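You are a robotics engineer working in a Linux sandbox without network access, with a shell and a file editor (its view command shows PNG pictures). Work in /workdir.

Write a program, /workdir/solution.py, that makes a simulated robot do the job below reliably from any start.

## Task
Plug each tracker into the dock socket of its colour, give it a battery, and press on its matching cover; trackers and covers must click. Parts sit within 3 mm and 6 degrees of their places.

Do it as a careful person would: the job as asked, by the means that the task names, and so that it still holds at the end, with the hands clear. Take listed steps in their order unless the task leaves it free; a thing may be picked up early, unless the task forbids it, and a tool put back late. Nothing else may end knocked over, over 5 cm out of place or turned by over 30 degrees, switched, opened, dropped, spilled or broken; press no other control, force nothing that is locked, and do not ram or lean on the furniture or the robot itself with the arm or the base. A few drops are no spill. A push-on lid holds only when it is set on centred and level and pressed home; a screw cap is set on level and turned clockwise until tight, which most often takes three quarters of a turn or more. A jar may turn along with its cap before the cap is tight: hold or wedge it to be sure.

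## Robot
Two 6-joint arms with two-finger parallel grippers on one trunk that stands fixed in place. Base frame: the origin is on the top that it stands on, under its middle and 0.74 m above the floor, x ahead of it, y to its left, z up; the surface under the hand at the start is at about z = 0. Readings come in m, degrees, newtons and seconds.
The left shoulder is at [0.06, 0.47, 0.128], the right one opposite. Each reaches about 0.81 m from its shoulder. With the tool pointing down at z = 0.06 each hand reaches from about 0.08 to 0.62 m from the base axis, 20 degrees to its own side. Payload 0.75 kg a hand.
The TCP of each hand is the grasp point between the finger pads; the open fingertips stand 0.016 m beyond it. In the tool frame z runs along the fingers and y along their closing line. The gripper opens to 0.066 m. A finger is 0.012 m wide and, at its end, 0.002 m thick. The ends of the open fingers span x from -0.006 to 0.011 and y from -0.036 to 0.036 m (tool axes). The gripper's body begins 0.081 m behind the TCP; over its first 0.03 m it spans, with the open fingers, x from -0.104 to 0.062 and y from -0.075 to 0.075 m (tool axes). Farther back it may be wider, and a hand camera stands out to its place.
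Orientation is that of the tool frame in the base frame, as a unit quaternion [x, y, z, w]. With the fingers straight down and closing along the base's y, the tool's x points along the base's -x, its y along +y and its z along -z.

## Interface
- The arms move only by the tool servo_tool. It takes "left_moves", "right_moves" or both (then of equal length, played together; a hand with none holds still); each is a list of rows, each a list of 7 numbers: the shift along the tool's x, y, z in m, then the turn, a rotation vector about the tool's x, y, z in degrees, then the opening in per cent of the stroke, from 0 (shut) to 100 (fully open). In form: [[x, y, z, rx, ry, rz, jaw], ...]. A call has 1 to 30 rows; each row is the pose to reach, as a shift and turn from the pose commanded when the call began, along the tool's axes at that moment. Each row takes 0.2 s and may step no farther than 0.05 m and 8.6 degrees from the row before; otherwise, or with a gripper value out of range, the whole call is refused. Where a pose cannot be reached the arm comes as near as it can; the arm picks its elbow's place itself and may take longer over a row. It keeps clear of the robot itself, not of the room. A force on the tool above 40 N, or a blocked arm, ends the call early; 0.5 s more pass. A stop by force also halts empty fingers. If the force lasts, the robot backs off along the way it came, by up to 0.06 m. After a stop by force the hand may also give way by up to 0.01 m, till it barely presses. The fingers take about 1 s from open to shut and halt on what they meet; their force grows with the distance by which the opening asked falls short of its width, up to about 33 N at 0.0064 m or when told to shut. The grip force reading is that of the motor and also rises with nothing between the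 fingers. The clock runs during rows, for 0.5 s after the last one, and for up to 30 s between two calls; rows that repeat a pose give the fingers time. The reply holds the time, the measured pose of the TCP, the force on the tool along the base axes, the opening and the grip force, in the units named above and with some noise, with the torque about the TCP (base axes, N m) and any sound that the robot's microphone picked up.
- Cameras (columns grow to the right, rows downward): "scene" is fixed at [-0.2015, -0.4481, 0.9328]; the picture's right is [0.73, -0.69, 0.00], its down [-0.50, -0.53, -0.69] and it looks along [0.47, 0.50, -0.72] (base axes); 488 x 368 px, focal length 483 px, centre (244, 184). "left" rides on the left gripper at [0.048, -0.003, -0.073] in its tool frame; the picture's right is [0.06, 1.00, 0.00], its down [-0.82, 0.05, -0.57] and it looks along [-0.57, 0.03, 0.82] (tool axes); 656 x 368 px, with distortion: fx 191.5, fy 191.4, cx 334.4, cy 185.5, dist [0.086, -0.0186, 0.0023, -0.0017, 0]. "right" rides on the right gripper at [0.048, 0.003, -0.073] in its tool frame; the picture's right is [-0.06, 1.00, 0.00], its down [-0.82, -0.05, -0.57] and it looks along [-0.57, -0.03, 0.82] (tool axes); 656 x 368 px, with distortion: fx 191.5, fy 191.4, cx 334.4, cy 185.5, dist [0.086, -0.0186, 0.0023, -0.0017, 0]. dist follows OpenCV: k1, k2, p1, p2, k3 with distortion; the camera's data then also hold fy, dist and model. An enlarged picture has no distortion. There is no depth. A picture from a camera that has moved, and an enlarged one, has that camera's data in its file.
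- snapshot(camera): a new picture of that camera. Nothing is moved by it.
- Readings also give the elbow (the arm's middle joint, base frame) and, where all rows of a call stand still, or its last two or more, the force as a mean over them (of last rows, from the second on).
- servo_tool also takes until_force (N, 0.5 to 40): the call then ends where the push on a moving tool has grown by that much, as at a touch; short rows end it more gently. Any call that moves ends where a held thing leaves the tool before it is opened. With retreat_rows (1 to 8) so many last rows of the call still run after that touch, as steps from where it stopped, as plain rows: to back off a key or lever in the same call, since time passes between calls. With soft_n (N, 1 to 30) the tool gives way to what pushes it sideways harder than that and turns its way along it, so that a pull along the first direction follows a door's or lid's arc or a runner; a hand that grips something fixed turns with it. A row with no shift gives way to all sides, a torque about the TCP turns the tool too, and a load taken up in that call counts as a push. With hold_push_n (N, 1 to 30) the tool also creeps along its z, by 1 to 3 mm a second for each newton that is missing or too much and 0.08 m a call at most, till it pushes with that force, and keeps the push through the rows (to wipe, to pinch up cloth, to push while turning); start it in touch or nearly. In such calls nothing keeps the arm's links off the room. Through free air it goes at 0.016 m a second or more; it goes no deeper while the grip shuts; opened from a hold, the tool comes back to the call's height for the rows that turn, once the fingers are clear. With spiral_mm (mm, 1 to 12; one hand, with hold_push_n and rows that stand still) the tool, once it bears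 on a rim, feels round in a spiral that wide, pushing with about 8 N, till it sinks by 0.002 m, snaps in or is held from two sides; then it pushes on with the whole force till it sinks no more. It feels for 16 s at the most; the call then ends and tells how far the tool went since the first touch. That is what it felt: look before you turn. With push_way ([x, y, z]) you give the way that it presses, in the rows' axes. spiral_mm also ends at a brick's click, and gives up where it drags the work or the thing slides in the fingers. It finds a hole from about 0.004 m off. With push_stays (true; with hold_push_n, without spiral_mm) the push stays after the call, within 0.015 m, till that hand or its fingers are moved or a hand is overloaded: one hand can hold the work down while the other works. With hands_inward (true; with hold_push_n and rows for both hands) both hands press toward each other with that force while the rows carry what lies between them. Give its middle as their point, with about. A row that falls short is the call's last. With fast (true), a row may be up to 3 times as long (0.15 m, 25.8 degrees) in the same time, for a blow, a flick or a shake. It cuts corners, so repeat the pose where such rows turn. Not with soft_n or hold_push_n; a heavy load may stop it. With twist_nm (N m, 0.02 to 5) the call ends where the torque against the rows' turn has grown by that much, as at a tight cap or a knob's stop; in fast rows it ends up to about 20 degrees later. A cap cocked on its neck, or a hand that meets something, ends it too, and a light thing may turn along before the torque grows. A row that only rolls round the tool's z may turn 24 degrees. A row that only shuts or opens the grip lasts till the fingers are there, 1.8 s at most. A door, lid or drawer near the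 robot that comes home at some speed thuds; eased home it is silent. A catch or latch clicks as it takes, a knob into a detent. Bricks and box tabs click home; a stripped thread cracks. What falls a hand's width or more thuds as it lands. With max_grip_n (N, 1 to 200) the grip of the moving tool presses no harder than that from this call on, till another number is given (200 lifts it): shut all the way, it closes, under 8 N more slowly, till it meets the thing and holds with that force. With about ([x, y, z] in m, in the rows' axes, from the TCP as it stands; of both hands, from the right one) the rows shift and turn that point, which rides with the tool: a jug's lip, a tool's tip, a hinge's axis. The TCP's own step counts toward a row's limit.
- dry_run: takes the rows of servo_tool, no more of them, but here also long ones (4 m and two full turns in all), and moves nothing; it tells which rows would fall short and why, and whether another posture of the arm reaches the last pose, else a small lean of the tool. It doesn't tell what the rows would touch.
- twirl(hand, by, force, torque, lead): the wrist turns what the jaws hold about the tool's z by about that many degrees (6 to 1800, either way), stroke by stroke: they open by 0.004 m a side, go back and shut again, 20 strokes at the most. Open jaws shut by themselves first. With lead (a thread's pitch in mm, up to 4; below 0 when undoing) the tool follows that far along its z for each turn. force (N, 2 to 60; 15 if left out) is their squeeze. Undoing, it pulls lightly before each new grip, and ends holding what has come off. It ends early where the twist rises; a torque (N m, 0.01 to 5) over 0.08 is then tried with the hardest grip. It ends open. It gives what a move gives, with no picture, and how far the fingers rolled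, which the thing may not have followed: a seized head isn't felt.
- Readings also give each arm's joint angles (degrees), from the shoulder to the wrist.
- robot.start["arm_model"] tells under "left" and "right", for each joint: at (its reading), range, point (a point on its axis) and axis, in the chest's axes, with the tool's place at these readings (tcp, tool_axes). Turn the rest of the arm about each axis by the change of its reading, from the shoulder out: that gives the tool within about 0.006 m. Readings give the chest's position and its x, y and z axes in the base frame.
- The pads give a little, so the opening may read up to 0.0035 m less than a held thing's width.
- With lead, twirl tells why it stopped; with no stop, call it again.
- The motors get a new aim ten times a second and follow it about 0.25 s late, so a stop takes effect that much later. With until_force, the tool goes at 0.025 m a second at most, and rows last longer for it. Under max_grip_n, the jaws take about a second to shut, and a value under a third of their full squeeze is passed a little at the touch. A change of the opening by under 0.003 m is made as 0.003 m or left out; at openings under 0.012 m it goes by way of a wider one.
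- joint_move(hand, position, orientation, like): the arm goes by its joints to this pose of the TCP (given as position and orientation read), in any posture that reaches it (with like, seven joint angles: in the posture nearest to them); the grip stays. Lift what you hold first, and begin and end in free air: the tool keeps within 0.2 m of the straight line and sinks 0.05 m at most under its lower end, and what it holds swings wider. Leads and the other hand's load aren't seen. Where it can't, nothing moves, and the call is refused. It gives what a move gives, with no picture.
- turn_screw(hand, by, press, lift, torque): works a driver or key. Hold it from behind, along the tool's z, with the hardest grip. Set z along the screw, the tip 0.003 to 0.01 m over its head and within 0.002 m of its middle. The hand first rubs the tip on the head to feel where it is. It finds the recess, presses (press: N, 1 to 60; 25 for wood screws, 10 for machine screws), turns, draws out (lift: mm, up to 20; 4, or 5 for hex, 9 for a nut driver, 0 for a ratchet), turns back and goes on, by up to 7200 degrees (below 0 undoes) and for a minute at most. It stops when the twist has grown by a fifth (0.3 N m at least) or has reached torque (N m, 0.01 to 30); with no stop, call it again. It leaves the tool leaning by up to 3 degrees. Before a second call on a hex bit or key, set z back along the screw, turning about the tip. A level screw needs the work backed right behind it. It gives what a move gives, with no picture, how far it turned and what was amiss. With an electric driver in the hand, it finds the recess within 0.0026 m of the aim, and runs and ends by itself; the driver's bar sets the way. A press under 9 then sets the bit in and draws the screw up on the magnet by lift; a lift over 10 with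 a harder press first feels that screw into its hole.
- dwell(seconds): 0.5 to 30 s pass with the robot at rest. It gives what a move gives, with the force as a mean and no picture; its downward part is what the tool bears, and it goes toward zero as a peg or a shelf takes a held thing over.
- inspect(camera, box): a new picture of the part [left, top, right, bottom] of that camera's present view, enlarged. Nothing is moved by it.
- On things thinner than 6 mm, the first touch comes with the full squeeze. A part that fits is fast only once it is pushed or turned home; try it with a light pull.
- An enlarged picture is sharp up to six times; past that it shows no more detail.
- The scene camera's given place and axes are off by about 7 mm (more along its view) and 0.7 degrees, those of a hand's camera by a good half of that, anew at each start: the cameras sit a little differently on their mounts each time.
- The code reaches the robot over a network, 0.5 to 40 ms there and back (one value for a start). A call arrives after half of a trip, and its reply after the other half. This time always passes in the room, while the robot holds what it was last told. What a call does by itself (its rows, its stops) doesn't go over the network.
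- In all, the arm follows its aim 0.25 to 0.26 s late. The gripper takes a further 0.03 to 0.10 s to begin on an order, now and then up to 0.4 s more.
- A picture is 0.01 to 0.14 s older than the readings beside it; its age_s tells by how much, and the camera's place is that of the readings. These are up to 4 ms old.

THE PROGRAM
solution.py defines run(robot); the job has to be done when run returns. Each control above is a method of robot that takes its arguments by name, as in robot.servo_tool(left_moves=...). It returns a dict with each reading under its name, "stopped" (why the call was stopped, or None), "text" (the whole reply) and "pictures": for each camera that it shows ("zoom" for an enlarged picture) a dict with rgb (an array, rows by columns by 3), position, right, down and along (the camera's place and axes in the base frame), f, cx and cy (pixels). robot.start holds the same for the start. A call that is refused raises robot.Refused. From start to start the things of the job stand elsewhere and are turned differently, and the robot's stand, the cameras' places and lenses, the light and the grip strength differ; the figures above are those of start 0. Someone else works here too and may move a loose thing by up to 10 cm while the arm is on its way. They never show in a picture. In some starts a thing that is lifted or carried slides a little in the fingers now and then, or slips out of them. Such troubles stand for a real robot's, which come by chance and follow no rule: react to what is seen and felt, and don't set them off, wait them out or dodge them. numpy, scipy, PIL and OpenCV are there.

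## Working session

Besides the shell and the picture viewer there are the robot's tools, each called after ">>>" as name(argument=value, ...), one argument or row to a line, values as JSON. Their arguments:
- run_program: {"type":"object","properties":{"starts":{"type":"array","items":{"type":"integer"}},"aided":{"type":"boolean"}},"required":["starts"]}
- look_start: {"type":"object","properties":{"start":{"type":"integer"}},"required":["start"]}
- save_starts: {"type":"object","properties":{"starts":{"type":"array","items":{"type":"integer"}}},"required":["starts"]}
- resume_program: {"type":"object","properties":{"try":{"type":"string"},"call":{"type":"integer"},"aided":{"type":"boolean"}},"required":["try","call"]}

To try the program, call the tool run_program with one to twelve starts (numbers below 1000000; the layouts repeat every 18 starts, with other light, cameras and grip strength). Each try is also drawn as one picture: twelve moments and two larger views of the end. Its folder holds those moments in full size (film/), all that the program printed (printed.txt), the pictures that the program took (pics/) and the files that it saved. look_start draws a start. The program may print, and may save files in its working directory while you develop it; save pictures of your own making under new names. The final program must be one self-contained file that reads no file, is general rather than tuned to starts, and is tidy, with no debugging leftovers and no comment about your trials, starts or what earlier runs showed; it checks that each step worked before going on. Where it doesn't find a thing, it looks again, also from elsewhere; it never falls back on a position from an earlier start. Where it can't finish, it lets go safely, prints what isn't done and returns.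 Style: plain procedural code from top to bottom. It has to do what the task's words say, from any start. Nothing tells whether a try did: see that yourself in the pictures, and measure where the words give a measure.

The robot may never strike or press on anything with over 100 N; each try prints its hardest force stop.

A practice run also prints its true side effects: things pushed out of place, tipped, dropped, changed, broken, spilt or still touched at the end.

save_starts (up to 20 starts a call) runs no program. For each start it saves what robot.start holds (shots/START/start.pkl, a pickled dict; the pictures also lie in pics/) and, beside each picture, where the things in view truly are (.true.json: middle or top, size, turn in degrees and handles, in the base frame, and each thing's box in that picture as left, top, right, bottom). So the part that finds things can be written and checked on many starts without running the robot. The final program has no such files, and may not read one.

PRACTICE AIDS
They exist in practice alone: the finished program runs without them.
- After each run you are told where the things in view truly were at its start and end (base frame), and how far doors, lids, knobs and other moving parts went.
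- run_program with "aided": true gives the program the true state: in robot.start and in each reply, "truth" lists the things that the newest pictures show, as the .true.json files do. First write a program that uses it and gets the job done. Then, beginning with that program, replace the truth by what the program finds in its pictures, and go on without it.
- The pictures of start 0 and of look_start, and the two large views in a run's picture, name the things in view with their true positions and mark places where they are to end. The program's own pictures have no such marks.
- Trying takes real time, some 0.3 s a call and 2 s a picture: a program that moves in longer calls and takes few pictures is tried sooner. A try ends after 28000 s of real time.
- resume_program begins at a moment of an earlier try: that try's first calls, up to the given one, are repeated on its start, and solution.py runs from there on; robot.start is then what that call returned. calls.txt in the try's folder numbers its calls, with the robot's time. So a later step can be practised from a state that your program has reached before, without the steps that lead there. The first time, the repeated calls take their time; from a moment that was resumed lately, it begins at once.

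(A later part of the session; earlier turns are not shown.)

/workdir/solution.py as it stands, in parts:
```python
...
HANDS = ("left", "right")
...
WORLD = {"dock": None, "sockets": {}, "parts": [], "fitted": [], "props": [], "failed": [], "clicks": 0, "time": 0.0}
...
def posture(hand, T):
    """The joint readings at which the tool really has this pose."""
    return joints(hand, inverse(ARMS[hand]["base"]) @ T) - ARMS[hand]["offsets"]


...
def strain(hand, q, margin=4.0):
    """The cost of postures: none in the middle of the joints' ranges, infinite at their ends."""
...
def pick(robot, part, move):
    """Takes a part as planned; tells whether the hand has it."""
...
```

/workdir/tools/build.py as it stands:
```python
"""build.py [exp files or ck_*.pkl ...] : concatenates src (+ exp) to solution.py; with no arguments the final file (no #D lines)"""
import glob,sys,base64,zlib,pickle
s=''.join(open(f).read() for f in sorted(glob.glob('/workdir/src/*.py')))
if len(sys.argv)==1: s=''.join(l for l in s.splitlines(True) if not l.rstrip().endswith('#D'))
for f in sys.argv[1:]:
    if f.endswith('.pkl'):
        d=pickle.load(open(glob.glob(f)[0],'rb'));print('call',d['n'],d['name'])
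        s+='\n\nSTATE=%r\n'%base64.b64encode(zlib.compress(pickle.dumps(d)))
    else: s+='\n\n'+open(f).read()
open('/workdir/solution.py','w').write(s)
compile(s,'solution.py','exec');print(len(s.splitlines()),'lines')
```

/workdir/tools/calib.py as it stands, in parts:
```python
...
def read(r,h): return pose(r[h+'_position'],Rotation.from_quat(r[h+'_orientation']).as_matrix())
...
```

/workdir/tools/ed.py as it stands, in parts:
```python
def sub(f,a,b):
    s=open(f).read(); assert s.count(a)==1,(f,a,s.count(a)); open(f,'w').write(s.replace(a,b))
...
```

```bash
cd /workdir && cat src/h_plan.py && cat src/k_main.py
```

```text
# ---------------------------------------------------------------- keeping clear

def box_round(T, corners, margin=0.0):
    low, high = np.min(corners, axis=0), np.max(corners, axis=0)
    return T @ pose((low + high) / 2), (high - low) / 2 + margin


def obstacles(without=None):
    """Boxes round everything on the table, and the bounds of the work space."""
    boxes = [box_round(np.eye(4), [(-0.3, -0.035, 0), (0.025, 0.035, 0.6)]), box_round(np.eye(4), [(-0.06, -0.06, 0), (0.06, 0.06, 0.06)]),
             box_round(np.eye(4), [(0.71, -1, 0), (1, 1, 1)]), box_round(np.eye(4), [(-0.4, -1, 0), (-0.16, 1, 1)]),
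             box_round(np.eye(4), [(-1, 0.67, 0), (1, 1, 1)]), box_round(np.eye(4), [(-1, -1, 0), (1, -0.67, 1)])]
    if WORLD["dock"] is not None:
        boxes += [box_round(WORLD["dock"], [(-0.135, -0.05, -DOCK_TOP), (0.135, 0.05, 0)]),
                  box_round(WORLD["dock"], [(-0.158, -0.012, -DOCK_TOP), (0.158, 0.012, 0.006 - DOCK_TOP)]),
                  box_round(WORLD["dock"], [(0.09, 0.05, -DOCK_TOP), (0.11, 0.098, 0.006 - DOCK_TOP)])]
    for arm in ARMS.values():
        boxes += [box_round(pose(arm["shoulder"] * [1, 1, 0], turn([0, 0, a])), [(-0.1, -0.042, 0), (0.1, 0.042, 0.03)]) for a in (0, 45, 90, 135)]
        boxes.append(box_round(pose(arm["shoulder"] * [1, 1, 0]), [(-0.065, -0.065, 0), (0.065, 0.065, 0.17)]))
    for prop in WORLD["props"]:
        corners = prop["solids"][0]["corners"]
        low, top = corners[corners[:, 1].argmin()], corners[corners[:, 2].argmax()]
        if top[2] < 0.1:
            boxes.append(box_round(prop["T"], corners))
        else:
            face = prop["T"] @ pose(low * [0, 1, 0], swing(UP, (top - low) * [0, 1, 1]))
            boxes.append(box_round(face, [(low[0], 0, 0), (-low[0], 0.05, length((top - low)[1:]))], 0.004))
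            boxes.append(box_round(prop["T"], corners * [1, 1, 0] + UP * 0.003))
    for part in WORLD["parts"] + WORLD["fitted"]:
        if part is not without:
            boxes.append(box_round(part["T"], corners_of(part)))
    return boxes


def distance_to(boxes, points, radii=0.0):
    """The gap between balls and the nearest box."""
    gap = np.full(points.shape[:-1], 0.1)
    flat = points.reshape(-1, 3)
    low, high = flat.min(0) - 0.12, flat.max(0) + 0.12
    for T, half in boxes:
        span = np.abs(T[:3, :3]) @ half
        if (T[:3, 3] + span > low).all() and (T[:3, 3] - span < high).all():
            outside = np.abs((points - T[:3, 3]) @ T[:3, :3]) - half
            gap = np.minimum(gap, np.linalg.norm(np.maximum(outside, 0), axis=-1) + np.minimum(outside.max(-1), 0) - radii)
    return gap


def grid(low, high, step):
    axes = [np.linspace(a, b, 1 + int(np.ceil((b - a) / step))) for a, b in zip(low, high)]
    return np.stack(np.meshgrid(*axes), -1).reshape(-1, len(axes))


@functools.lru_cache
def hand_balls(width):
    """Balls (x, y, z, radius) that fill the hand, in the tool frame."""
    balls = []
    for finger in finger_solids(width)[::2]:
        tip, root = finger["corners"][:4], finger["corners"][4:]
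        for share in (0, 0.12, 0.26, 0.42, 0.6, 0.8, 1):
            ring = tip + share * (root - tip)
            balls += [(*p, 0) for p in (*ring, ring[2:].mean(0))]
    body = [((-26, -69, -105), (24, 69, -75)), ((-98, -17, -130), (-44, 17, -87)), ((42, -15, -104), (56, 15, -77))]
    body += [((-16, y - 10, -55), (14, y + 10, -55)) for y in (-width / MM / 2 - 20, width / MM / 2 + 20)]
    for low, high in body:
        balls += [(*p * MM, 0.012) for p in grid(low, high, 22)]
    return np.array(balls + [(0, 0, z, 0.045) for z in (-0.14, -0.17, -0.2)])


def clearance(hand, postures, width, boxes, held=None):
    """For each posture, how far the hand, the forearm and a held part stay from the boxes, and from the table."""
    arm, T = ARMS[hand], placed(hand, postures)
    balls = hand_balls(round(width, 3))
    wrist = len(balls) - 1
    if held is not None:
        corners = corners_of(held)
        points = apply(held["grip"], grid(corners.min(0), corners.max(0), 0.02))
        balls = np.vstack([balls, np.column_stack([points, np.zeros(len(points))])])
    points = balls[:, :3] @ np.swapaxes(T[:, :3, :3], 1, 2) + T[:, None, :3, 3]
    fore = (axis_turns(2, arm["sign"] * postures[:, 0]) @ axis_turns(1, postures[:, 1] + postures[:, 2]))[:, None, :, 2]
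    points = np.concatenate([points, points[:, wrist, None] - fore * np.linspace(0.05, 0.3, 6)[:, None]], axis=1)
    radii = np.concatenate([balls[:, 3], np.full(6, 0.04)])
    return distance_to(boxes, points, radii).min(1), (points[..., 2] - radii).min(1)


def strain(hand, q, margin=4.0):
    """The cost of postures: none in the middle of the joints' ranges, infinite at their ends."""
    low, high = ARMS[hand]["range"].T
    low = np.maximum(low, [-50, -50, 20, -110, 12, -175])
    high = np.minimum(high, [125, 70, 165, 110, 126, 175])
    room = np.minimum(q - low, high - q) / [2, 1, 1.5, 2, 1, 1]
    return np.where(room.min(-1) > margin, (np.maximum(14 - room, 0) ** 2).sum(-1) / 100, np.inf)


def crowding(hand, T):
    """The cost of a tool pose near the foot of its own arm, where the robot holds the hand off."""
    balls = hand_balls(0.066)
    points = apply(forward(hand, posture(hand, T)), balls[:, :3]) - ARMS[hand]["shoulder"] * [1, 1, 0]
    return 250 * max(0.14 - (np.linalg.norm(points, axis=1) - balls[:, 3]).min(), 0.0)


def tucked(q):
    return np.array([q[0], -26, 118, 0, 88, q[5]])


def route(hand, start, goal):
    """Joint angles through which the arm gets to the goal clear of everything, or None."""
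    arm = ARMS[hand]
    boxes = obstacles(arm["held"])

    def gaps(*stops):
        dense = np.vstack([stops[0]] + [joint_path(hand, a, b, 0.02) for a, b in zip(stops, stops[1:])])
        return np.minimum(*clearance(hand, dense, max(arm["width"], arm["jaw"] * 0.00066), boxes, arm["held"]))

    def exits(q, floor):
        raised = [q + [0, -a, b, 0, a - b, 0] for a, b in ((6, 0), (12, 0), (20, 8), (30, 22))]
        raised = [np.minimum(p, arm["range"][:, 1] - 5) for p in raised]
        ways = [[p] for p in raised] + [[raised[1], tucked(q)], [raised[0], tucked(q)], [tucked(q)]]
        return [([], 1.0)] + [(stops, leeway(gaps(q, *stops), [0], floor)) for stops in ways]

    def leeway(gap, ends, floor):
        return 1.0 if gap.min() > max(gap[ends].min() - 0.003, floor) else gap.min()

    def detour(pair):
        (out, _), (back, _) = pair
        return sum(start[1] - q[1] for q in out) + sum(goal[1] - q[1] for q in back) + 100 * (max(len(out), len(back)) > 1)

    pairs, middles = sorted(itertools.product(exits(start, -np.inf), exits(goal, -0.008)), key=detour), {}
    for need in (0.035, 0.02, 0.008, 0.0):
        for number, ((out, room_out), (back, room_back)) in enumerate(pairs):
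            if min(room_out, room_back) > min(need, 0.02):
                if number not in middles:
                    gap = gaps(([start] + out)[-1], ([goal] + back)[-1])
                    middles[number] = leeway(gap, [0, -1], -0.008) if len(gap) < 4 else gap.min()
                if middles[number] > need:
                    return out + back[::-1] + [goal]
    return None


def travel(robot, hand, goal):
    """Takes the arm to these joint angles; tells whether it got there."""
    if not ARMS[hand]["sure"]:
        renew_aim(robot, hand)
    stops, home = route(hand, angles(hand), goal), tucked(np.zeros(6))
    if stops is None:
        legs = route(hand, angles(hand), home), route(hand, home, goal)
        stops = legs[0] + legs[1] if all(legs) else None
    if stops is None:
        log("  NO ROUTE", hand, angles(hand).round(), goal.round())  #D
        return False
    path = []
    for a, b in zip([angles(hand)] + stops, stops):
        path += list(joint_path(hand, a, b)) + [b]
    return command(robot, hand, path[:-1], rest=2)


# ---------------------------------------------------------------- planning the moves of a part

TIP = np.array([0.0033, 0.0, 0.016])
HOVER = 0.05


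@functools.lru_cache
def grasps_of(kind):
    """Tool poses in a part's frame, each with the part's width between the fingers and a fee for a poor hold."""
    corners, body = corners_of({"kind": kind, "colour": None}), part_solids(kind, None)[0]["corners"]
    found = []
    for closing, side, quarter, angle in itertools.product(range(3), (1, -1), range(4), (-40, -30, -20, -10, 0, 10, 20, 30, 40, 45)):
        y = side * np.eye(3)[closing]
        z = turn(y * (90 * quarter + angle)) @ np.eye(3)[closing - 1]
        R = np.column_stack([np.cross(y, z), y, z])
        middle = body.mean(0)
        middle[closing] = (corners[:, closing].min() + corners[:, closing].max()) / 2
        skin = (np.ptp(body, axis=0) / 2 / np.maximum(np.abs(z), 1e-6)).min()
        depth = min(skin + 0.004, 0.018)
        if kind == "battery":
            depth = 0.016 if z[2] < -0.85 else min(skin + 0.0025 * np.cos(np.radians(2 * angle)), 0.018)
        for deep, fee in [(depth, 0.0)] + [(0.008, 1.0)] * bool(abs(angle) <= 20 and depth > 0.01):
            tip = middle + z * (deep - skin)
            found.append((pose(tip - R @ TIP, R), np.ptp(corners[:, closing]), fee + (0.0, 0.2, 0.8)[closing]))
    return [np.array(column) for column in zip(*found)]


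def best_opening(hand, T, width, boxes):
    """The opening with which the fingers go down to this pose best, and their clearance."""
    column = posture(hand, np.array([shifted(T, UP * z) for z in (0, 0.4 * HOVER, HOVER)]))
    for spare in (0.016, 0.011, 0.007):
        gap = clearance(hand, column, min(width + spare, 0.066), boxes)[0].min()
        if gap > 0.003:
            break
    return min(width + spare, 0.066), gap - (0.016 - spare) / 4


def free_spots(boxes):
    """Well spread places on the table with room round them."""
    points = grid((0.12, -0.42, 0.01), (0.5, 0.42, 0.01), 0.02)
    room = np.minimum(distance_to(boxes, points), 0.085)
    spots = []
    for k in np.argsort(np.abs(points[:, 1]) * 0.01 - room):
        if room[k] > 0.042 and all(length(points[k, :2] - p[:2]) > 0.05 for p, _ in spots):
            spots.append((points[k] * [1, 1, 0], (0.085 - room[k]) * 15))
    return spots


def plan(part, goals, holder=None, direct=True):
    """The cheapest way for a part to one of its goals, by way of places on the table if need be.

    Gives the cost and the first move: the hand, the grasp, its width, where the part goes and the goal's number.
    With a holder, the part is in that hand already.
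    """
    boxes = obstacles(part)
    grasps, widths, holds = grasps_of(part["kind"])
    in_hand = len(grasps)
    if holder:
        grasps = np.concatenate([grasps, [inverse(part["grip"])]])
        widths, holds = np.append(widths, part["width"]), np.append(holds, 0)
    ups = {(0, 0, 1), up_axis(part["T"])} | ({(0, 1, 0)} if up_axis(part["T"]) == (0, 0, -1) else set())
    places, fees = list(goals) + [part["T"]], [0.0] * (len(goals) + 1)
    for (point, fee), up in itertools.product(free_spots(boxes), ups):
        lying = resting(part["kind"], up)
        places += [pose(point, turn([0, 0, yaw])) @ lying for yaw in range(0, 360, 30)]
        fees += [2.5 + fee] * 12
    places, fees, start = np.array(places), np.array(fees), len(goals)

    lean = np.degrees(np.arccos(np.clip(-places[:, 2, :3] @ grasps[:, :3, 2].T, -1, 1)))
    askew = np.abs(places[:, 2, :3] @ grasps[:, :3, 1].T)
    usable = (lean < 56) & (askew < 0.45)
    usable[:start] &= lean[:start] < np.where(np.arange(len(grasps)) == in_hand, 33, 25)
    price = (lean / 45) ** 2 + holds
    price[:start] += (lean[:start] / 14) ** 2 + {"tracker": 0.3, "battery": 2.0, "cover": 1.2}[part["kind"]] * np.abs(grasps[:, 1, 1])
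    cost = np.full((len(places), 2, len(grasps)), np.inf)
    balls = hand_balls(0.066)
    for g in np.flatnonzero(usable.any(0)):
        lowest = (places[:, 2, :3] @ apply(grasps[g], balls[:, :3]).T - balls[:, 3]).min(1) + places[:, 2, 3]
        usable[:, g] &= lowest > 0.001
        price[:, g] += np.maximum(0.006 - lowest, 0) * 100
    i, g = np.nonzero(usable)
    for h, hand in enumerate(HANDS):
        low = places[i] @ grasps[g]
        high = pose(UP * HOVER) @ low
        margin = np.where(g == in_hand, 0.5, 4.0)
        cost[i, h, g] = price[i, g] + np.maximum(*(strain(hand, posture(hand, T), margin) for T in (low, high)))
    for hand, grasp in WORLD["failed"]:
        cost[start, HANDS.index(hand)] += 2.0 * (np.abs(grasps - grasp).max((1, 2)) < 0.4)
    checked = np.zeros(cost.shape, bool)
    if holder:
        checked[start] = True
        cost[start], cost[:, 1 - HANDS.index(holder), in_hand] = np.inf, np.inf
        cost[start, HANDS.index(holder), in_hand] = 0
        cost[:start, :, in_hand] = 0.4 * cost[:start, :, in_hand] if direct else np.inf

    for _ in range(400):
        value = np.where(np.arange(len(places)) < start, 0.0, np.inf)
        for _ in range(4):
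            onward = cost + (value + fees)[:, None, None]
            onward[start] = np.inf
            through = cost + onward.min(0)
            value[start:] = through.reshape(len(places), -1).min(1)[start:]
        if not np.isfinite(value[start]):
            return None
        steps, here = [], start
        while here >= start and len(steps) < 8:
            h, g = np.unravel_index(through[here].argmin(), through[here].shape)
            steps += [(here, h, g), (int(onward[:, h, g].argmin()), h, g)]
            here = steps[-1][0]
        fresh = [step for step in steps if not checked[step]]
        if not fresh:
            target, h, g = steps[1]
            return {"cost": value[start], "hand": HANDS[h], "grasp": grasps[g], "width": widths[g],
                    "target": places[target], "goal": target if target < start else None}
        for i, h, g in fresh:
            gap = best_opening(HANDS[h], shifted(places[i], UP * 0.01 * (i < start)) @ grasps[g], widths[g], boxes)[1]
            gap += 0.007 if g == in_hand and i < start else 0.0
            cost[i, h, g] += np.inf if gap < (-0.005 if i == start else 0.002) else (max(0.0, 0.014 - gap) / 0.008) ** 2
            cost[i, h, g] += crowding(HANDS[h], places[i] @ grasps[g])
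            checked[i, h, g] = True
    return None


# ---------------------------------------------------------------- the job

PATIENCE = 5000
PASSES = 2


def install(robot, kind, colours):
    """Fits one part of this kind at one of these sockets; gives that socket's colour, or None."""
    sockets = [(colour, turned) for colour in colours for turned in ((0,) if kind == "tracker" else (0, 180))]
    goals = [seat(kind, colour) @ spin(z=turned) for colour, turned in sockets]
    looked_afresh, WORLD["failed"] = False, []
    for _ in range(14):
        checkpoint(robot, kind)  #D
        if WORLD["time"] > PATIENCE or not search(robot, lambda: bool(loose_parts(kind, colours[0]))):
            return None
        parts = loose_parts(kind, colours[0])
        near = [part for part in WORLD["parts"] if any(length((part["T"] - goal)[:2, 3]) < 0.045 for goal in goals)]
        moves = [(plan(part, goals), part) for part in parts]
        move, part = min(moves, key=lambda pair: pair[0]["cost"] - 20 * any(pair[1] is p for p in near) if pair[0] else np.inf)
        if move is None:
            log("NO PLAN", kind, colours)  #D
            if looked_afresh:
                return None
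            looked_afresh = True
            for part in parts + near:
                forget(part)
            continue
        log("PICK", kind, part["colour"], move["hand"], part["T"][:2, 3].round(3), up_axis(part["T"]), "w", round(move["width"], 3), "lean", np.degrees(np.arccos(-(part["T"] @ move["grasp"])[2, 2])).round(), "cost", round(move["cost"], 1))  #D
        taken = pick(robot, part, move)
        number = deliver(robot, move["hand"], goals) if taken else None
        if number is not None:
            forget(part)
            WORLD["fitted"].append(part)
            return sockets[number][0]
        if not taken or move["goal"] is not None:
            WORLD["failed"].append((move["hand"], move["grasp"]))
    return None


def work(robot, done):
    """Does the steps that are still open: the trackers, then their batteries, then their covers."""
    for colour in COLOURS:
        if colour not in done["tracker"] and install(robot, "tracker", [colour]):
            done["tracker"].append(colour)
    for _ in COLOURS:
        empty = [colour for colour in done["tracker"] if colour not in done["battery"]]
        colour = install(robot, "battery", empty) if empty else None
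        if colour is None:
            break
        done["battery"].append(colour)
    for colour in done["battery"]:
        if colour not in done["cover"] and install(robot, "cover", [colour]):
            done["cover"].append(colour)


def run(robot):
    """Calibrates, surveys the table and does the job; a further pass takes up what was left open."""
    for hand in HANDS:
        ARMS[hand] = learn_arm(robot, hand)
    note(robot.start)
    done = {"tracker": [], "battery": [], "cover": []}
    WORLD["done"] = done  #D
    try:
        if set_up(robot):
            survey(robot)
            for _ in range(PASSES):
                work(robot, done)
    except robot.Refused as refusal:
        print("The robot refused a call:", refusal)
    for hand in HANDS:
        put_down(robot, hand)
        stow(robot, hand)
    missing = [f"{colour} {kind}" for kind in done for colour in COLOURS if colour not in done[kind]]
    print("Not done: " + ", ".join(missing) if missing else "All three trackers are plugged in, with battery and cover.")
```

```bash
cd /workdir && cat src/g_find.py && cat src/j_handle.py
```

```text
# ---------------------------------------------------------------- finding things

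def fixtures():
    return [(WORLD["dock"], dock_solids(WORLD["sockets"]))] + [(prop["T"], prop["solids"]) for prop in WORLD["props"]]


def bodies(without=None):
    """Everything that is known to be there, as poses and solids."""
    return fixtures() + [(part["T"], solids_of(part)) for part in WORLD["parts"] + WORLD["fitted"] if part is not without]


def expected(view, things, rays):
    """The paints that these things show along the rays, and how far away they are."""
    things = list(things) + view["fingers"]
    which, _, depth = first_hit(things, view["T"][:3, 3], rays)
    return np.array([s["paint"] for _, solids in things for s in solids] + ["table"])[which], depth


def on_table(points):
    return (points[..., 0] > -0.02) & (points[..., 0] < 0.7) & (np.abs(points[..., 1]) < 0.6)


def measure_tint(view):
    """The gains that take a camera's colour cast out, judged by the table."""
    rgb = view["rgb"][::4, ::4].reshape(-1, 3) + 6.0
    rgb = rgb[(likeness(rgb - 6.0, "table") > 0.2) & (rgb[:, 1] > 70)]
    if len(rgb) < 500:
        return np.ones(3)
    return np.exp(np.clip(np.median(np.log(rgb[:, 1:2] / rgb), axis=0) - [0.18, 0, 0.145], -0.12, 0.12))


def find_props(views):
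    """Finds the leaflet and the holders as pale patches where no picture shows the table."""
    cell = 0.004
    xs, ys = np.arange(0.0, 0.76, cell), np.arange(-0.62, 0.62, cell)
    cells = np.stack(np.meshgrid(xs, ys, [0.0], indexing="ij"), -1)[:, :, 0]
    table, pale = np.zeros((2, len(xs), len(ys)), np.float32)
    for view in views:
        pixels, rays = project(view, cells), (cells - view["T"][:3, 3]).reshape(-1, 3)
        seen = (expected(view, fixtures()[:1], rays)[0] == "table") & (-rays[:, 2] > 0.45 * np.linalg.norm(rays, axis=1))
        seen = seen.reshape(table.shape) & inside(view, pixels, 2)
        rgb = colours_at(view, pixels)
        table, pale = np.maximum(table, seen * likeness(rgb, "table")), np.maximum(pale, seen * likeness(rgb, "grey"))
    props = []
    for solids in prop_solids():
        half = solids[0]["corners"].max(0)[:2]
        span = np.arange(-int(length(half) / cell) - 5, int(length(half) / cell) + 6) * cell
        window, best = np.stack(np.meshgrid(span, span, indexing="ij"), -1), (0.7, None)
        for yaw in range(-180, 0, 3):
            beyond = (np.abs(window @ turn([0, 0, yaw])[:2, :2]) - half).max(-1)
            body, ring = (beyond < 0).astype(np.float32), ((beyond > 0) & (beyond < 0.02)).astype(np.float32)
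            score = cv2.filter2D(pale * (1 - table) - 2 * table, -1, body / body.sum(), borderType=cv2.BORDER_CONSTANT)
            score += cv2.filter2D(table, -1, ring / ring.sum(), borderType=cv2.BORDER_CONSTANT)
            if score.max() > best[0]:
                best = score.max(), pose(cells.reshape(-1, 3)[score.argmax()], turn([0, 0, yaw]))
        if best[1] is not None:
            slack = ((0.01, 0.01, 0.0002), (0.05, 0.05, 3.0))
            fits = [fit(view, best[1], solids, fixtures()[:1], 0.01, slack) for view in views]
            T, agree, _ = max(fits, key=lambda f: f[1] ** 2 * f[2])
            props.append({"T": T if agree > 0.4 else best[1], "solids": solids})
            log("prop", T[:2, 3].round(3), turn_of(T)[2].round(), round(best[0], 2), round(agree, 2))  #D
            pale[(np.abs(apply(inverse(best[1]), cells)[..., :2]) < half + 0.01).all(-1)] = 0
    return props


def kinds_left(colour):
    """The kinds of loose part that a patch of this colour can still be."""
    taken = [part["kind"] for part in WORLD["fitted"] + [arm["held"] for arm in ARMS.values()] if part and part["colour"] == colour]
    if colour == "yellow":
        return ["battery"] * (len(taken) < len(COLOURS))
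    return [kind for kind in ("tracker", "cover") if kind not in taken]


def strangers(view):
    """Places and colours of coloured patches that nothing known explains."""
    found, eye = [], view["T"][:3, 3]
    screens = [(prop["T"], prop["solids"]) for prop in WORLD["props"] if prop["solids"][0]["corners"][:, 2].max() > 0.1]
    screens += [(arm["held"]["T"], [block(32, 21, -18, 38, "hidden")]) for arm in ARMS.values() if arm["held"]]
    for colour in filter(kinds_left, COLOURS + ("yellow",)):
        pixels = np.argwhere(likeness(view["rgb"], colour) > 0.5)[:, ::-1]
        ground = on_level(view, pixels, 0.02)
        pixels, ground = pixels[on_table(ground)], ground[on_table(ground)]
        for shift in np.array([(0, 0, 0), (1, 0, 1), (-1, 0, 1), (0, 1, -1), (0, -1, -1)]) * 0.004:
            fresh = ~np.isin(expected(view, bodies(), ground + shift - eye)[0], (colour, "hidden", "slot"))
            fresh &= first_hit(screens, eye, ground + shift - eye)[0] < 0
            pixels, ground = pixels[fresh], ground[fresh]
        mask = np.zeros(view["rgb"].shape[:2], np.uint8)
        mask[pixels[:, 1], pixels[:, 0]] = 1
        _, _, stats, middles = cv2.connectedComponentsWithStats(mask)
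        for area, middle in zip(stats[1:, cv2.CC_STAT_AREA], middles[1:]):
            ray = rays_of(view, middle)
            depth = min(first_hit(fixtures(), eye, ray[None])[2][0], -eye[2] / ray[2])
            if area > 6 and area * (depth / view["f"]) ** 2 > (0.006 if colour == "yellow" else 0.011) ** 2:
                found.append((eye + ray * (depth + 0.02 / ray[2]), colour))
    return found


def evidence(view, point, colour, cell, without):
    """Rays round a point, and for each of a part's paints how much better it fits there than what is known."""
    eye = view["T"][:3, 3]
    distance = length(point - eye)
    axes = swing(UP, (point - eye) / distance)
    steps = np.arange(-round(0.06 / cell), round(0.06 / cell) + 1) * cell / distance
    rays = np.stack(np.meshgrid(steps, steps, [1.0]), -1)[:, :, 0] @ axes.T
    pixels = project(view, eye + rays)
    rgb = colours_at(view, pixels)
    paints, depth = (x.reshape(rays.shape[:2]) for x in expected(view, bodies(without), rays.reshape(-1, 3)))
    seen = inside(view, pixels) & (depth > distance - 0.012) & (paints != "hidden")
    shows = {paint: likeness(rgb, paint) for paint in (colour, "dark", "light", "shell")}
    known = 1 - shows[colour] - likeness(rgb, "plain")
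    shows["slot"], shows["shell"] = shows["dark"] + shows[colour], shows["shell"] * (1 - 0.15 * known)
    for paint in set(paints.ravel()) - {"table", "hidden"}:
        shown = shows[paint] if paint in shows else likeness(rgb, "plain" if paint == "grey" else paint)
        known = np.where(paints == paint, shown, known)
    gains = {paint: ((shown * (4 if paint == "light" else 1) - known) * seen).astype(np.float32) for paint, shown in shows.items()}
    gains["shell"] = np.minimum(gains["shell"], 0.3)
    return {"eye": eye, "rays": rays, "seen": seen, "depth": depth, "shows": shows, "gains": gains}


def drawn(T, solids, eye, rays, screen=np.inf):
    """The paints that a model shows along the rays, where it is nearer than the screen."""
    which, _, depth = (x.reshape(rays.shape[:2]) for x in first_hit([(T, solids)], eye, rays.reshape(-1, 3)))
    return np.array([s["paint"] for s in solids] + [""])[np.where(depth < screen, which, -1)]


def weigh(view, part, guess, found, others, **options):
    """Fits a part to a picture; tells how much it explains there and whether that can be trusted."""
    solids = solids_of(part)
    T, agree, _ = fit(view, guess, solids, others, **options)
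    sight, under_table = T[:3, 3] - found["eye"], max(-0.0015 - apply(T, corners_of(part))[:, 2].min(), 0.0)
    T = shifted(T, sight * under_table / min(sight[2], -0.02))
    paints = drawn(T, solids, found["eye"], found["rays"], found["depth"] + 0.002)
    masks = {paint: (paints == paint) & found["seen"] for paint in found["gains"]}
    area = max(sum(mask.sum() for mask in masks.values()), 1)
    gain = sum(found["gains"][paint][mask].sum() for paint, mask in masks.items())
    right = sum(found["shows"][paint][mask].sum() for paint, mask in masks.items()) / area
    return {"kind": part["kind"], "colour": part["colour"], "T": T, "merit": gain * (1 + 0.2 * agree), "agree": agree,
            "right": right, "visible": area / max((paints != "").sum(), 1),
            "sound": gain > 0.1 * area and (right > 0.75 and agree > 0.4 or right > 0.55 and agree > 0.7)}


def quality(trial):
    return trial["merit"] + 0.5 * trial["agree"] * abs(trial["merit"])


def or_tilted(view, level, guesses, found, others):
    """Keeps a level fit unless a tilted part, as on a rim or against an edge, explains the picture clearly better."""
    if level["agree"] > 0.75 or level["merit"] < 0:
        return level
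    tries = []
    for guess, (x, y) in itertools.product(guesses, ((0, 0), (14, 0), (-14, 0), (0, 14), (0, -14), (24, 24), (24, -24), (-24, 24), (-24, -24))):
        T = pose(middle_of(guess) + UP * 0.0002 * np.hypot(x, y), turn([x, y, 0])) @ pose(-middle_of(guess)) @ guess["T"]
        tries.append(weigh(view, guess, T, found, others, reach=0.007, slack=(0.012, 12.0)))
    best = max(tries, key=quality)
    log("    tilted", brief(level), "|", brief(best), err(best["T"], level["T"]).round(1))  #D
    return best if best["merit"] > 1.05 * level["merit"] and best["agree"] > max(level["agree"] + 0.15, 0.6) else level


def rest_poses(coarse, point, colour):
    """The best matches among all the ways in which a part of this colour can rest near a point."""
    rays, eye, matches = coarse["rays"][12:-12, 12:-12], coarse["eye"], []
    level = max(point[2] + 0.1 - first_hit(fixtures(), point + UP * 0.1, -UP[None])[2][0], 0.0)
    for kind in kinds_left(colour):
        for up in [(0, 0, 1), (0, 0, -1), (0, 1, 0), (1, 0, 0)] + [(0, -1, 0), (-1, 0, 0)] * (kind == "tracker"):
            lying, turns = resting(kind, up), []
            height = level + middle_of({"kind": kind, "colour": colour, "T": lying})[2] - eye[2]
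            place = (point - eye) * height / (point - eye)[2]
            for yaw in range(0, 180 if kind != "tracker" and up[2] else 360, 15):
                T = pose([*(eye + place)[:2], level], turn([0, 0, yaw])) @ lying
                paints = drawn(T, part_solids(kind, colour), eye, rays)
                score = sum(cv2.matchTemplate(gain, (paints == paint).astype(np.float32), cv2.TM_CCORR)
                            for paint, gain in coarse["gains"].items() if (paints == paint).any())
                ray = coarse["rays"][tuple(np.add(np.unravel_index(score.argmax(), score.shape), len(rays) // 2))]
                turns.append((score.max(), {"kind": kind, "colour": colour, "T": shifted(T, ray * height / ray[2] - place)}))
            matches += sorted(turns, key=lambda match: -match[0])[:2]
    return [part for _, part in sorted(matches, key=lambda match: -match[0])[:7]]


def alike(a, b):
    """Tells whether two findings are the same part in the same pose."""
    way, angle = apart(a["T"], b["T"])
    return a["kind"] == b["kind"] and way < 0.012 and angle < 10


def recognise(view, point, colour, known=None):
    """The part that best explains the picture round a point, or None; a known part there is kept in case of doubt."""
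    coarse, fine = (evidence(view, point, colour, cell, known) for cell in (0.002, 0.001))
    others, guesses = bodies(known), rest_poses(coarse, point, colour) + ([known] if known else [])
    found = [weigh(view, guess, guess["T"], fine, others, reach=0.005, slack=((0.02, 0.02, 0.002), (0.5, 0.5, 15.0))) for guess in guesses]
    for part in found:
        if known and part["kind"] == known["kind"]:
            if part["kind"] != "tracker" and apart(part["T"] @ spin(z=180), known["T"])[1] < 90:
                part["T"] = part["T"] @ spin(z=180)
            part["merit"] *= 1.06 if alike(part, known) else 1.0
    ranked = sorted(found, key=lambda part: -part["merit"])
    kept = known and found[-1]["sound"] and found[-1]["agree"] > ranked[0]["agree"] + 0.15
    best = or_tilted(view, found[-1] if kept else ranked[0], ranked[:2] + guesses[-1:] * bool(known), fine, others)
    log("  recognise", brief(best), [round(p["merit"]) for p in found], err(best["T"], known["T"]).round(1) if known else "")  #D
    mark(view, best, others)  #D
    return best if best["sound"] and best["visible"] > 0.6 else None


# ---------------------------------------------------------------- taking and setting down

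def rise(robot, hand, height=HOVER):
    return glide(robot, hand, shifted(tool(hand), UP * height), 0.012)


def let_go(robot, hand):
    """Opens the fingers no wider than there is room for, and lifts them clear."""
    arm = ARMS[hand]
    part, arm["held"] = arm["held"], None
    grip(robot, hand, best_opening(hand, tool(hand), part["width"], obstacles(part))[0])
    rise(robot, hand)


def still_held(robot, hand):
    """Tells whether the part is still between the fingers; if not, looks where it has fallen."""
    arm = ARMS[hand]
    if arm["held"] and arm["width"] < arm["held"]["width"] - 0.006:
        log("  LOST", arm["width"], tool(hand)[:3, 3])  #D
        forget(arm["held"])
        arm["held"] = None
        rise(robot, hand, max(0.2 - tool(hand)[2, 3], 0.02))
        grip(robot, hand, 0.066)
        notice(robot, hand)
    return arm["held"] is not None


def put_down(robot, hand):
    """Lowers whatever the hand holds until it bears on something, and lets go."""
    if still_held(robot, hand):
        lower(robot, hand, 0.3)
        let_go(robot, hand)


def measure_grip(robot, hand, also=()):
    """Finds how the part sits in the fingers, where it may have slid or swung; gives the picture."""
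    part = ARMS[hand]["held"]
    view = look(robot, hand, np.vstack([apply(part["T"], corners_of(part)), *also]), 0.014)
    hand_pose, others = view["tool"], bodies(part)
    guess = hand_pose @ part["grip"]
    found = evidence(view, middle_of(part), part["colour"], 0.001, part)
    options = {"reach": 0.004, "slack": ((0.01, 0.002, 0.01), (2.0, 20.0, 2.0)), "axes": hand_pose[:3, :3]}
    best = weigh(view, part, guess, found, others, **options)
    if best["agree"] < 0.75 or best["right"] < 0.9 or apart(best["T"], guess)[0] > 0.002:
        best["merit"] *= 1.04
        for angle, sag in itertools.product((0, -15, 15, -32, 32), (0.0, 0.005, 0.01)):
            swung = hand_pose @ pose(TIP) @ spin(y=angle) @ pose(-TIP) @ part["grip"]
            other = weigh(view, part, shifted(swung, -UP * sag), found, others, **options)
            best = max(best, other, key=quality)
    log("  grip", brief(best), err(inverse(hand_pose) @ best["T"], part["grip"]).round(1), ARMS[hand]["width"])  #D
    mark(view, best, others)  #D
    part["grip"], part["T"] = inverse(hand_pose) @ best["T"], best["T"]
    return view


def confirm(robot, hand, part):
    """Looks whether a part lies as it was thought to, with nothing new beside it, and takes its exact pose."""
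    point = middle_of(part)
    found = recognise(look(robot, hand, point[None], 0.05), point, part["colour"], part)
    if not found:
        forget(part)
        rise(robot, hand, 0.08)
        notice(robot, hand)
        return False
    same = alike(found, part)
    part["kind"], part["T"] = found["kind"], found["T"]
    return not notice(robot, hand, point) and same


def pick(robot, part, move):
    """Takes a part as planned; tells whether the hand has it."""
    hand, grasp = move["hand"], move["grasp"]
    arm = ARMS[hand]
    arm["jaw"] = best_opening(hand, part["T"] @ grasp, move["width"], obstacles(part))[0] / 0.00066
    if not visit(robot, hand, shifted(part["T"] @ grasp, UP * HOVER)) or not confirm(robot, hand, part):
        return False
    glide(robot, hand, shifted(part["T"] @ grasp, UP * 0.028), 0.01)
    settle(robot, hand, shifted(part["T"] @ grasp, UP * 0.022), TIP, 0.002)
    view = look(robot, hand, apply(part["T"], corners_of(part)), 0.02)
    seen = weigh(view, part, part["T"], evidence(view, middle_of(part), part["colour"], 0.001, part), bodies(part),
                 reach=0.003, slack=((0.01, 0.01, 0.004), (0.7, 0.7, 5.0)))
    log("  close", brief(seen), err(seen["T"], part["T"]).round(1))  #D
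    mark(view, seen, bodies(part))  #D
    if seen["right"] < 0.6:
        rise(robot, hand, 0.03)
        return False
    part["T"] = seen["T"]
    for height in (0.012, 0.004, 0.0, 0.0, 0.0):
        miss = apply(part["T"] @ grasp, TIP) + UP * height - apply(tool(hand), TIP)
        log("    down", (miss * 1000).round(1), arm["force"])  #D
        if height == 0 and miss[2] > -0.0012 or not nudge(robot, hand, miss):
            break
    if apply(tool(hand), TIP)[2] < apply(part["T"] @ grasp, TIP)[2] + 0.004:
        grip(robot, hand, 0)
    if not -0.004 < arm["width"] - move["width"] < 0.003 or arm["jaw"] > 0:
        log("  BAD GRASP", arm["width"], move["width"])  #D
        grip(robot, hand, max(arm["width"], move["width"]) + 0.008)
        rise(robot, hand)
        return False
    part["grip"], part["width"], arm["held"] = inverse(tool(hand)) @ part["T"], move["width"], part
    part["grip"][1, 3] = inverse(grasp)[1, 3]
    for double in loose_parts(part["kind"], part["colour"]):
        if double is not part and (part["kind"] != "battery" or length(middle_of(double) - middle_of(part)) < 0.012):
            forget(double)
    rise(robot, hand)
    return still_held(robot, hand)


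def set_down(robot, hand, target):
    """Stands the held part on the table right under it."""
    part = ARMS[hand]["held"]
    glide(robot, hand, shifted(target, UP * 0.016) @ inverse(part["grip"]), 0.01)
    if still_held(robot, hand):
        measure_grip(robot, hand)
        settle(robot, hand, shifted(target, UP * 0.007) @ inverse(part["grip"]), part["grip"][:3, 3], 0.003)
        lower(robot, hand, 0.016)
    if still_held(robot, hand):
        part["T"] = pose([*part["T"][:2, 3], target[2, 3]], target[:3, :3])
        lying = part["T"]
        let_go(robot, hand)
        part["T"] = lying


# ---------------------------------------------------------------- fitting

def seen_seat(view, target, part):
    """The seat as this picture has it, from the edges of the dock and of what is fitted in it."""
    solids = dock_solids(WORLD["sockets"])
    for other in WORLD["fitted"]:
        solids += [solid(*np.split(apply(inverse(WORLD["dock"]) @ other["T"], s["corners"]) / MM, 2), s["paint"]) for s in solids_of(other)]
    held = [(part["T"], solids_of(part))]
    dock, agree, count = fit(view, WORLD["dock"], solids, held, reach=0.003, slack=((0.003, 0.003, 0.0015), 0.3))
    log("  seat", err(dock @ inverse(WORLD["dock"]) @ target, target).round(1), round(agree, 2), count)  #D
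    VIEWS[-1]["fits"].append((dock, solids, held))  #D
    return dock @ inverse(WORLD["dock"]) @ target if agree > 0.5 and count > 40 else target


def line_up(robot, hand, target):
    """Brings the held part just over the mouth of its seat; gives the seat as seen from there, or None."""
    part = ARMS[hand]["held"]
    over = UP * (ENTRY[part["kind"]] + 0.004)
    mouth = np.array([0, 0, corners_of(part)[:, 2].min()])
    glide(robot, hand, shifted(target, over + UP * 0.01) @ inverse(part["grip"]), 0.01)
    for look_number in range(3):
        if not still_held(robot, hand):
            return None
        view = measure_grip(robot, hand, [apply(target, grid((-0.035, -0.03, 0), (0.035, 0.03, 0), 1))])
        seen = seen_seat(view, target, part)
        goal = shifted(seen, over)
        miss, angle = apply(goal, mouth) - apply(part["T"], mouth), apart(goal, part["T"])[1]
        log("  miss", (miss * 1000).round(1), round(angle, 1))  #D
        if look_number and length(miss[:2]) < 0.0009 and abs(miss[2]) < 0.0025 and angle < 2:
            break
        if angle > 8 or not settle(robot, hand, goal @ inverse(part["grip"]), apply(part["grip"], mouth), 0.0006):
            return None
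    return seen


def push_with_tips(robot, hand, part, target, limit, step):
    """Presses on the top of a part that stands in its seat, with the fingertips."""
    top = apply(target, [0, 0, corners_of(part)[:, 2].max()])
    grip(robot, hand, max(part["width"] - 0.012, 0))
    goal = shifted(tool(hand), top + UP * 0.011 - apply(tool(hand), TIP))
    glide(robot, hand, shifted(goal, UP * 0.008), 0.01)
    settle(robot, hand, goal, TIP, 0.001)
    lower(robot, hand, 0.014)
    press(robot, hand, 0.012, limit, step)
    rise(robot, hand, 0.035)


def seated(robot, hand, part, target):
    """Looks whether a part that was let go sits on its seat; takes the pose that it has."""
    view = look(robot, hand, apply(target, corners_of(part)), 0.03)
    part["T"] = target
    found = evidence(view, middle_of(part), part["colour"], 0.001, part)
    tries = [weigh(view, part, shifted(target, UP * height), found, bodies(part), reach=0.003, slack=((0.002, 0.002, 0.006), 2.0))
             for height in (0.0, 0.005, 0.01)]
    best = or_tilted(view, max(tries, key=quality), [part], found, bodies(part))
    part["T"] = best["T"]
    log("  seated", brief(best), err(best["T"], target).round(1))  #D
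    mark(view, best, bodies(part))  #D
    off = (best["T"] - target)[:3, 3]
    return best["right"] > 0.7 and best["agree"] > 0.3 and length(off[:2]) < 0.0035 and off[2] < 0.002 and apart(best["T"], target)[1] < 6


def entered(robot, hand, seen):
    """Tells whether the held part has sunk into its seat, and not just slid or swung in the fingers."""
    part = ARMS[hand]["held"]
    level = seen[2, 3] + ENTRY[part["kind"]] - (0.0055 if part["kind"] == "battery" else 0.0035)
    if part["T"][2, 3] < level:
        measure_grip(robot, hand)
        log("  entered?", err(part["T"], seen).round(1))  #D
    return part["T"][2, 3] < level and apart(part["T"], seen)[1] < 5.5


def tap_in(robot, hand, seen, spread):
    """Sets a battery down lightly on its slot, here and there; tells whether it went in."""
    part, free = ARMS[hand]["held"], (sag(hand), ARMS[hand]["force"][2])
    hover, drift = ARMS[hand]["aim"], np.zeros(3)
    for number in range(8):
        if number:
            aside = spread * np.sqrt(number / 7) * np.array([np.cos(2.4 * number), np.sin(2.4 * number), 0])
            if apart(part["T"], seen)[1] > 4 or not arrive(robot, hand, shifted(hover, aside + drift - UP * 0.007), 0.013):
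                break
            drift += (0.3 * (seen[:3, 3] + aside - part["T"][:3, 3])) * [1, 1, 0]
        lower(robot, hand, part["T"][2, 3] - seen[2, 3] - 0.004, 0.0035, free)
        log("  tap", err(part["T"], seen).round(1))  #D
        if entered(robot, hand, seen):
            return True
    return False


def slide_in(robot, hand, seen):
    """Lowers the held part on its seat and feels round if it bears on the rim; tells whether it went in."""
    part, clicks = ARMS[hand]["held"], WORLD["clicks"]
    lower(robot, hand, part["T"][2, 3] - seen[2, 3] - 0.001)
    log("  stands at", err(part["T"], seen).round(1))  #D
    if WORLD["clicks"] > clicks or entered(robot, hand, seen):
        return True
    if apart(part["T"], seen)[1] > 4:
        return False
    feel_in(robot, hand, 6 if part["kind"] == "battery" else 20)
    log("  felt to", err(part["T"], seen).round(1))  #D
    return WORLD["clicks"] > clicks or entered(robot, hand, seen)


def insert(robot, hand, target):
    """Sets the held part into its seat and presses it home; tells whether it is fitted."""
    part = ARMS[hand]["held"]
    kind, clicks = part["kind"], WORLD["clicks"]
    for attempt in range(4):
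        seen = line_up(robot, hand, target)
        if seen is None:
            rise(robot, hand, 0.03)
            return False
        tapping = kind == "battery" and attempt % 2 == 0
        if tap_in(robot, hand, seen, 0.001 + 0.0004 * attempt) if tapping else slide_in(robot, hand, seen):
            break
        rise(robot, hand, 0.02)
    else:
        return False
    if kind != "battery" and WORLD["clicks"] == clicks:
        press(robot, hand, part["T"][2, 3] - seen[2, 3] + 0.004, 33)
    else:
        nudge(robot, hand, UP * 0.005)
    let_go(robot, hand)
    for step in (0.004, 0.01, 0.02):
        home = seated(robot, hand, part, target)
        if WORLD["clicks"] > clicks or home and kind == "battery":
            return True
        if length((part["T"] - target)[:2, 3]) > 0.003 or apart(part["T"], target)[1] > 7:
            return False
        push_with_tips(robot, hand, part, target, 12 if kind == "battery" else 60, step)
    return WORLD["clicks"] > clicks


def deliver(robot, hand, goals):
    """Carries the held part to a seat, or else to a place on its way there; gives the seat's number if it was fitted."""
    part = ARMS[hand]["held"]
    for attempt in range(6):
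        if not still_held(robot, hand):
            return None
        measure_grip(robot, hand)
        move = plan(part, goals, hand, direct=attempt < 3)
        if move is None:
            break
        log(" deliver", move["goal"], move["target"][:3, 3].round(3), round(move["cost"], 1))  #D
        hold = part["grip"]
        if not visit(robot, hand, shifted(move["target"], UP * HOVER) @ inverse(hold)) or not still_held(robot, hand):
            continue
        measure_grip(robot, hand)
        if apart(hold, part["grip"])[1] > 6:
            continue
        if move["goal"] is not None:
            checkpoint(robot, "insert", hand=hand, target=move["target"])  #D
            if insert(robot, hand, move["target"]):
                part["T"] = move["target"]
                return move["goal"]
        elif not notice(robot, hand, move["target"][:3, 3]):
            set_down(robot, hand, move["target"])
    put_down(robot, hand)
    return None
```

```bash
cd /workdir && cat > /tmp/e1.py <<'EOF'
exec(open('/workdir/tools/ed.py').read())
sub(H, '''        cost[i, h, g] = price[i, g] + np.maximum(*(strain(hand, posture(hand, T), margin) for T in (low, high)))
    for hand, grasp in WORLD["failed"]:
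        cost[start, HANDS.index(hand)] += 2.0 * (np.abs(grasps - grasp).max((1, 2)) < 0.4)
''', '''        cost[i, h, g] = price[i, g] + np.maximum(*(strain(hand, posture(hand, T), margin) for T in (low, high)))
        for failed in [T for side, T in WORLD["failed"] if side == hand]:
            cost[i, h, g] += 2.0 * (np.abs(low - failed) < [0.4, 0.4, 0.4, 0.06]).all((1, 2))
''')
sub(K, '''        taken = pick(robot, part, move)
''', '''        lying = part["T"]
        taken = pick(robot, part, move)
''')
sub(K, '''            WORLD["failed"].append((move["hand"], move["grasp"]))
''', '''            WORLD["failed"].append((move["hand"], (move["target"] if taken else lying) @ move["grasp"]))
''')
EOF
cat tools/ed.py; python3 /tmp/e1.py && python3 tools/build.py exp/dbg.py && python3 -c "import ast;ast.parse(open('solution.py').read())" && grep -n "failed" solution.py
```

```text
def sub(f,a,b):
    s=open(f).read(); assert s.count(a)==1,(f,a,s.count(a)); open(f,'w').write(s.replace(a,b))
def cut(f,a,b,new):
    s=open(f).read(); i=s.index(a); j=s.index(b,i) if b else len(s); open(f,'w').write(s[:i]+new+s[j:])
A,B,C,D,E,F,G,H,I,J,K=['/workdir/src/'+n+'.py' for n in 'a_geom b_model c_vision d_kin e_arm f_dock g_find h_plan i_survey j_handle k_main'.split()]
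1750 lines
129:WORLD = {"dock": None, "sockets": {}, "parts": [], "fitted": [], "props": [], "failed": [], "clicks": 0, "time": 0.0}
1215:        for failed in [T for side, T in WORLD["failed"] if side == hand]:
1216:            cost[i, h, g] += 2.0 * (np.abs(low - failed) < [0.4, 0.4, 0.4, 0.06]).all((1, 2))
1646:    looked_afresh, WORLD["failed"] = False, []
1672:            WORLD["failed"].append((move["hand"], (move["target"] if taken else lying) @ move["grasp"]))
```

```bash
cd /workdir && python3 tools/contact.py 030_start1014 view/b.png 30; python3 tools/contact.py 030_start1009 view/c.png 30; cat tools/contact.py; ls -d tries/030* 2>/dev/null || ls
```

```text
import glob,cv2,sys,numpy as np
d=glob.glob('/workdir/runs/'+sys.argv[1])[0];T=[]
for f in sorted(glob.glob(d+'/pics/*_zoom.png'),key=lambda f:int(f.split('/')[-1].split('_')[0]))[int(sys.argv[3]):]:
    t=cv2.resize(cv2.imread(f),(100,62),interpolation=cv2.INTER_AREA);cv2.putText(t,f.split('/')[-1].split('_')[0],(1,9),0,.32,(0,255,255),1);T.append(t)
T+=[T[0]*0]*(-len(T)%15)
cv2.imwrite(sys.argv[2],np.vstack([np.hstack(T[k:k+15]) for k in range(0,len(T),15)]))
__pycache__
backup
exp
pics
runs
shots
solution.py
src
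start0
tools
view
```

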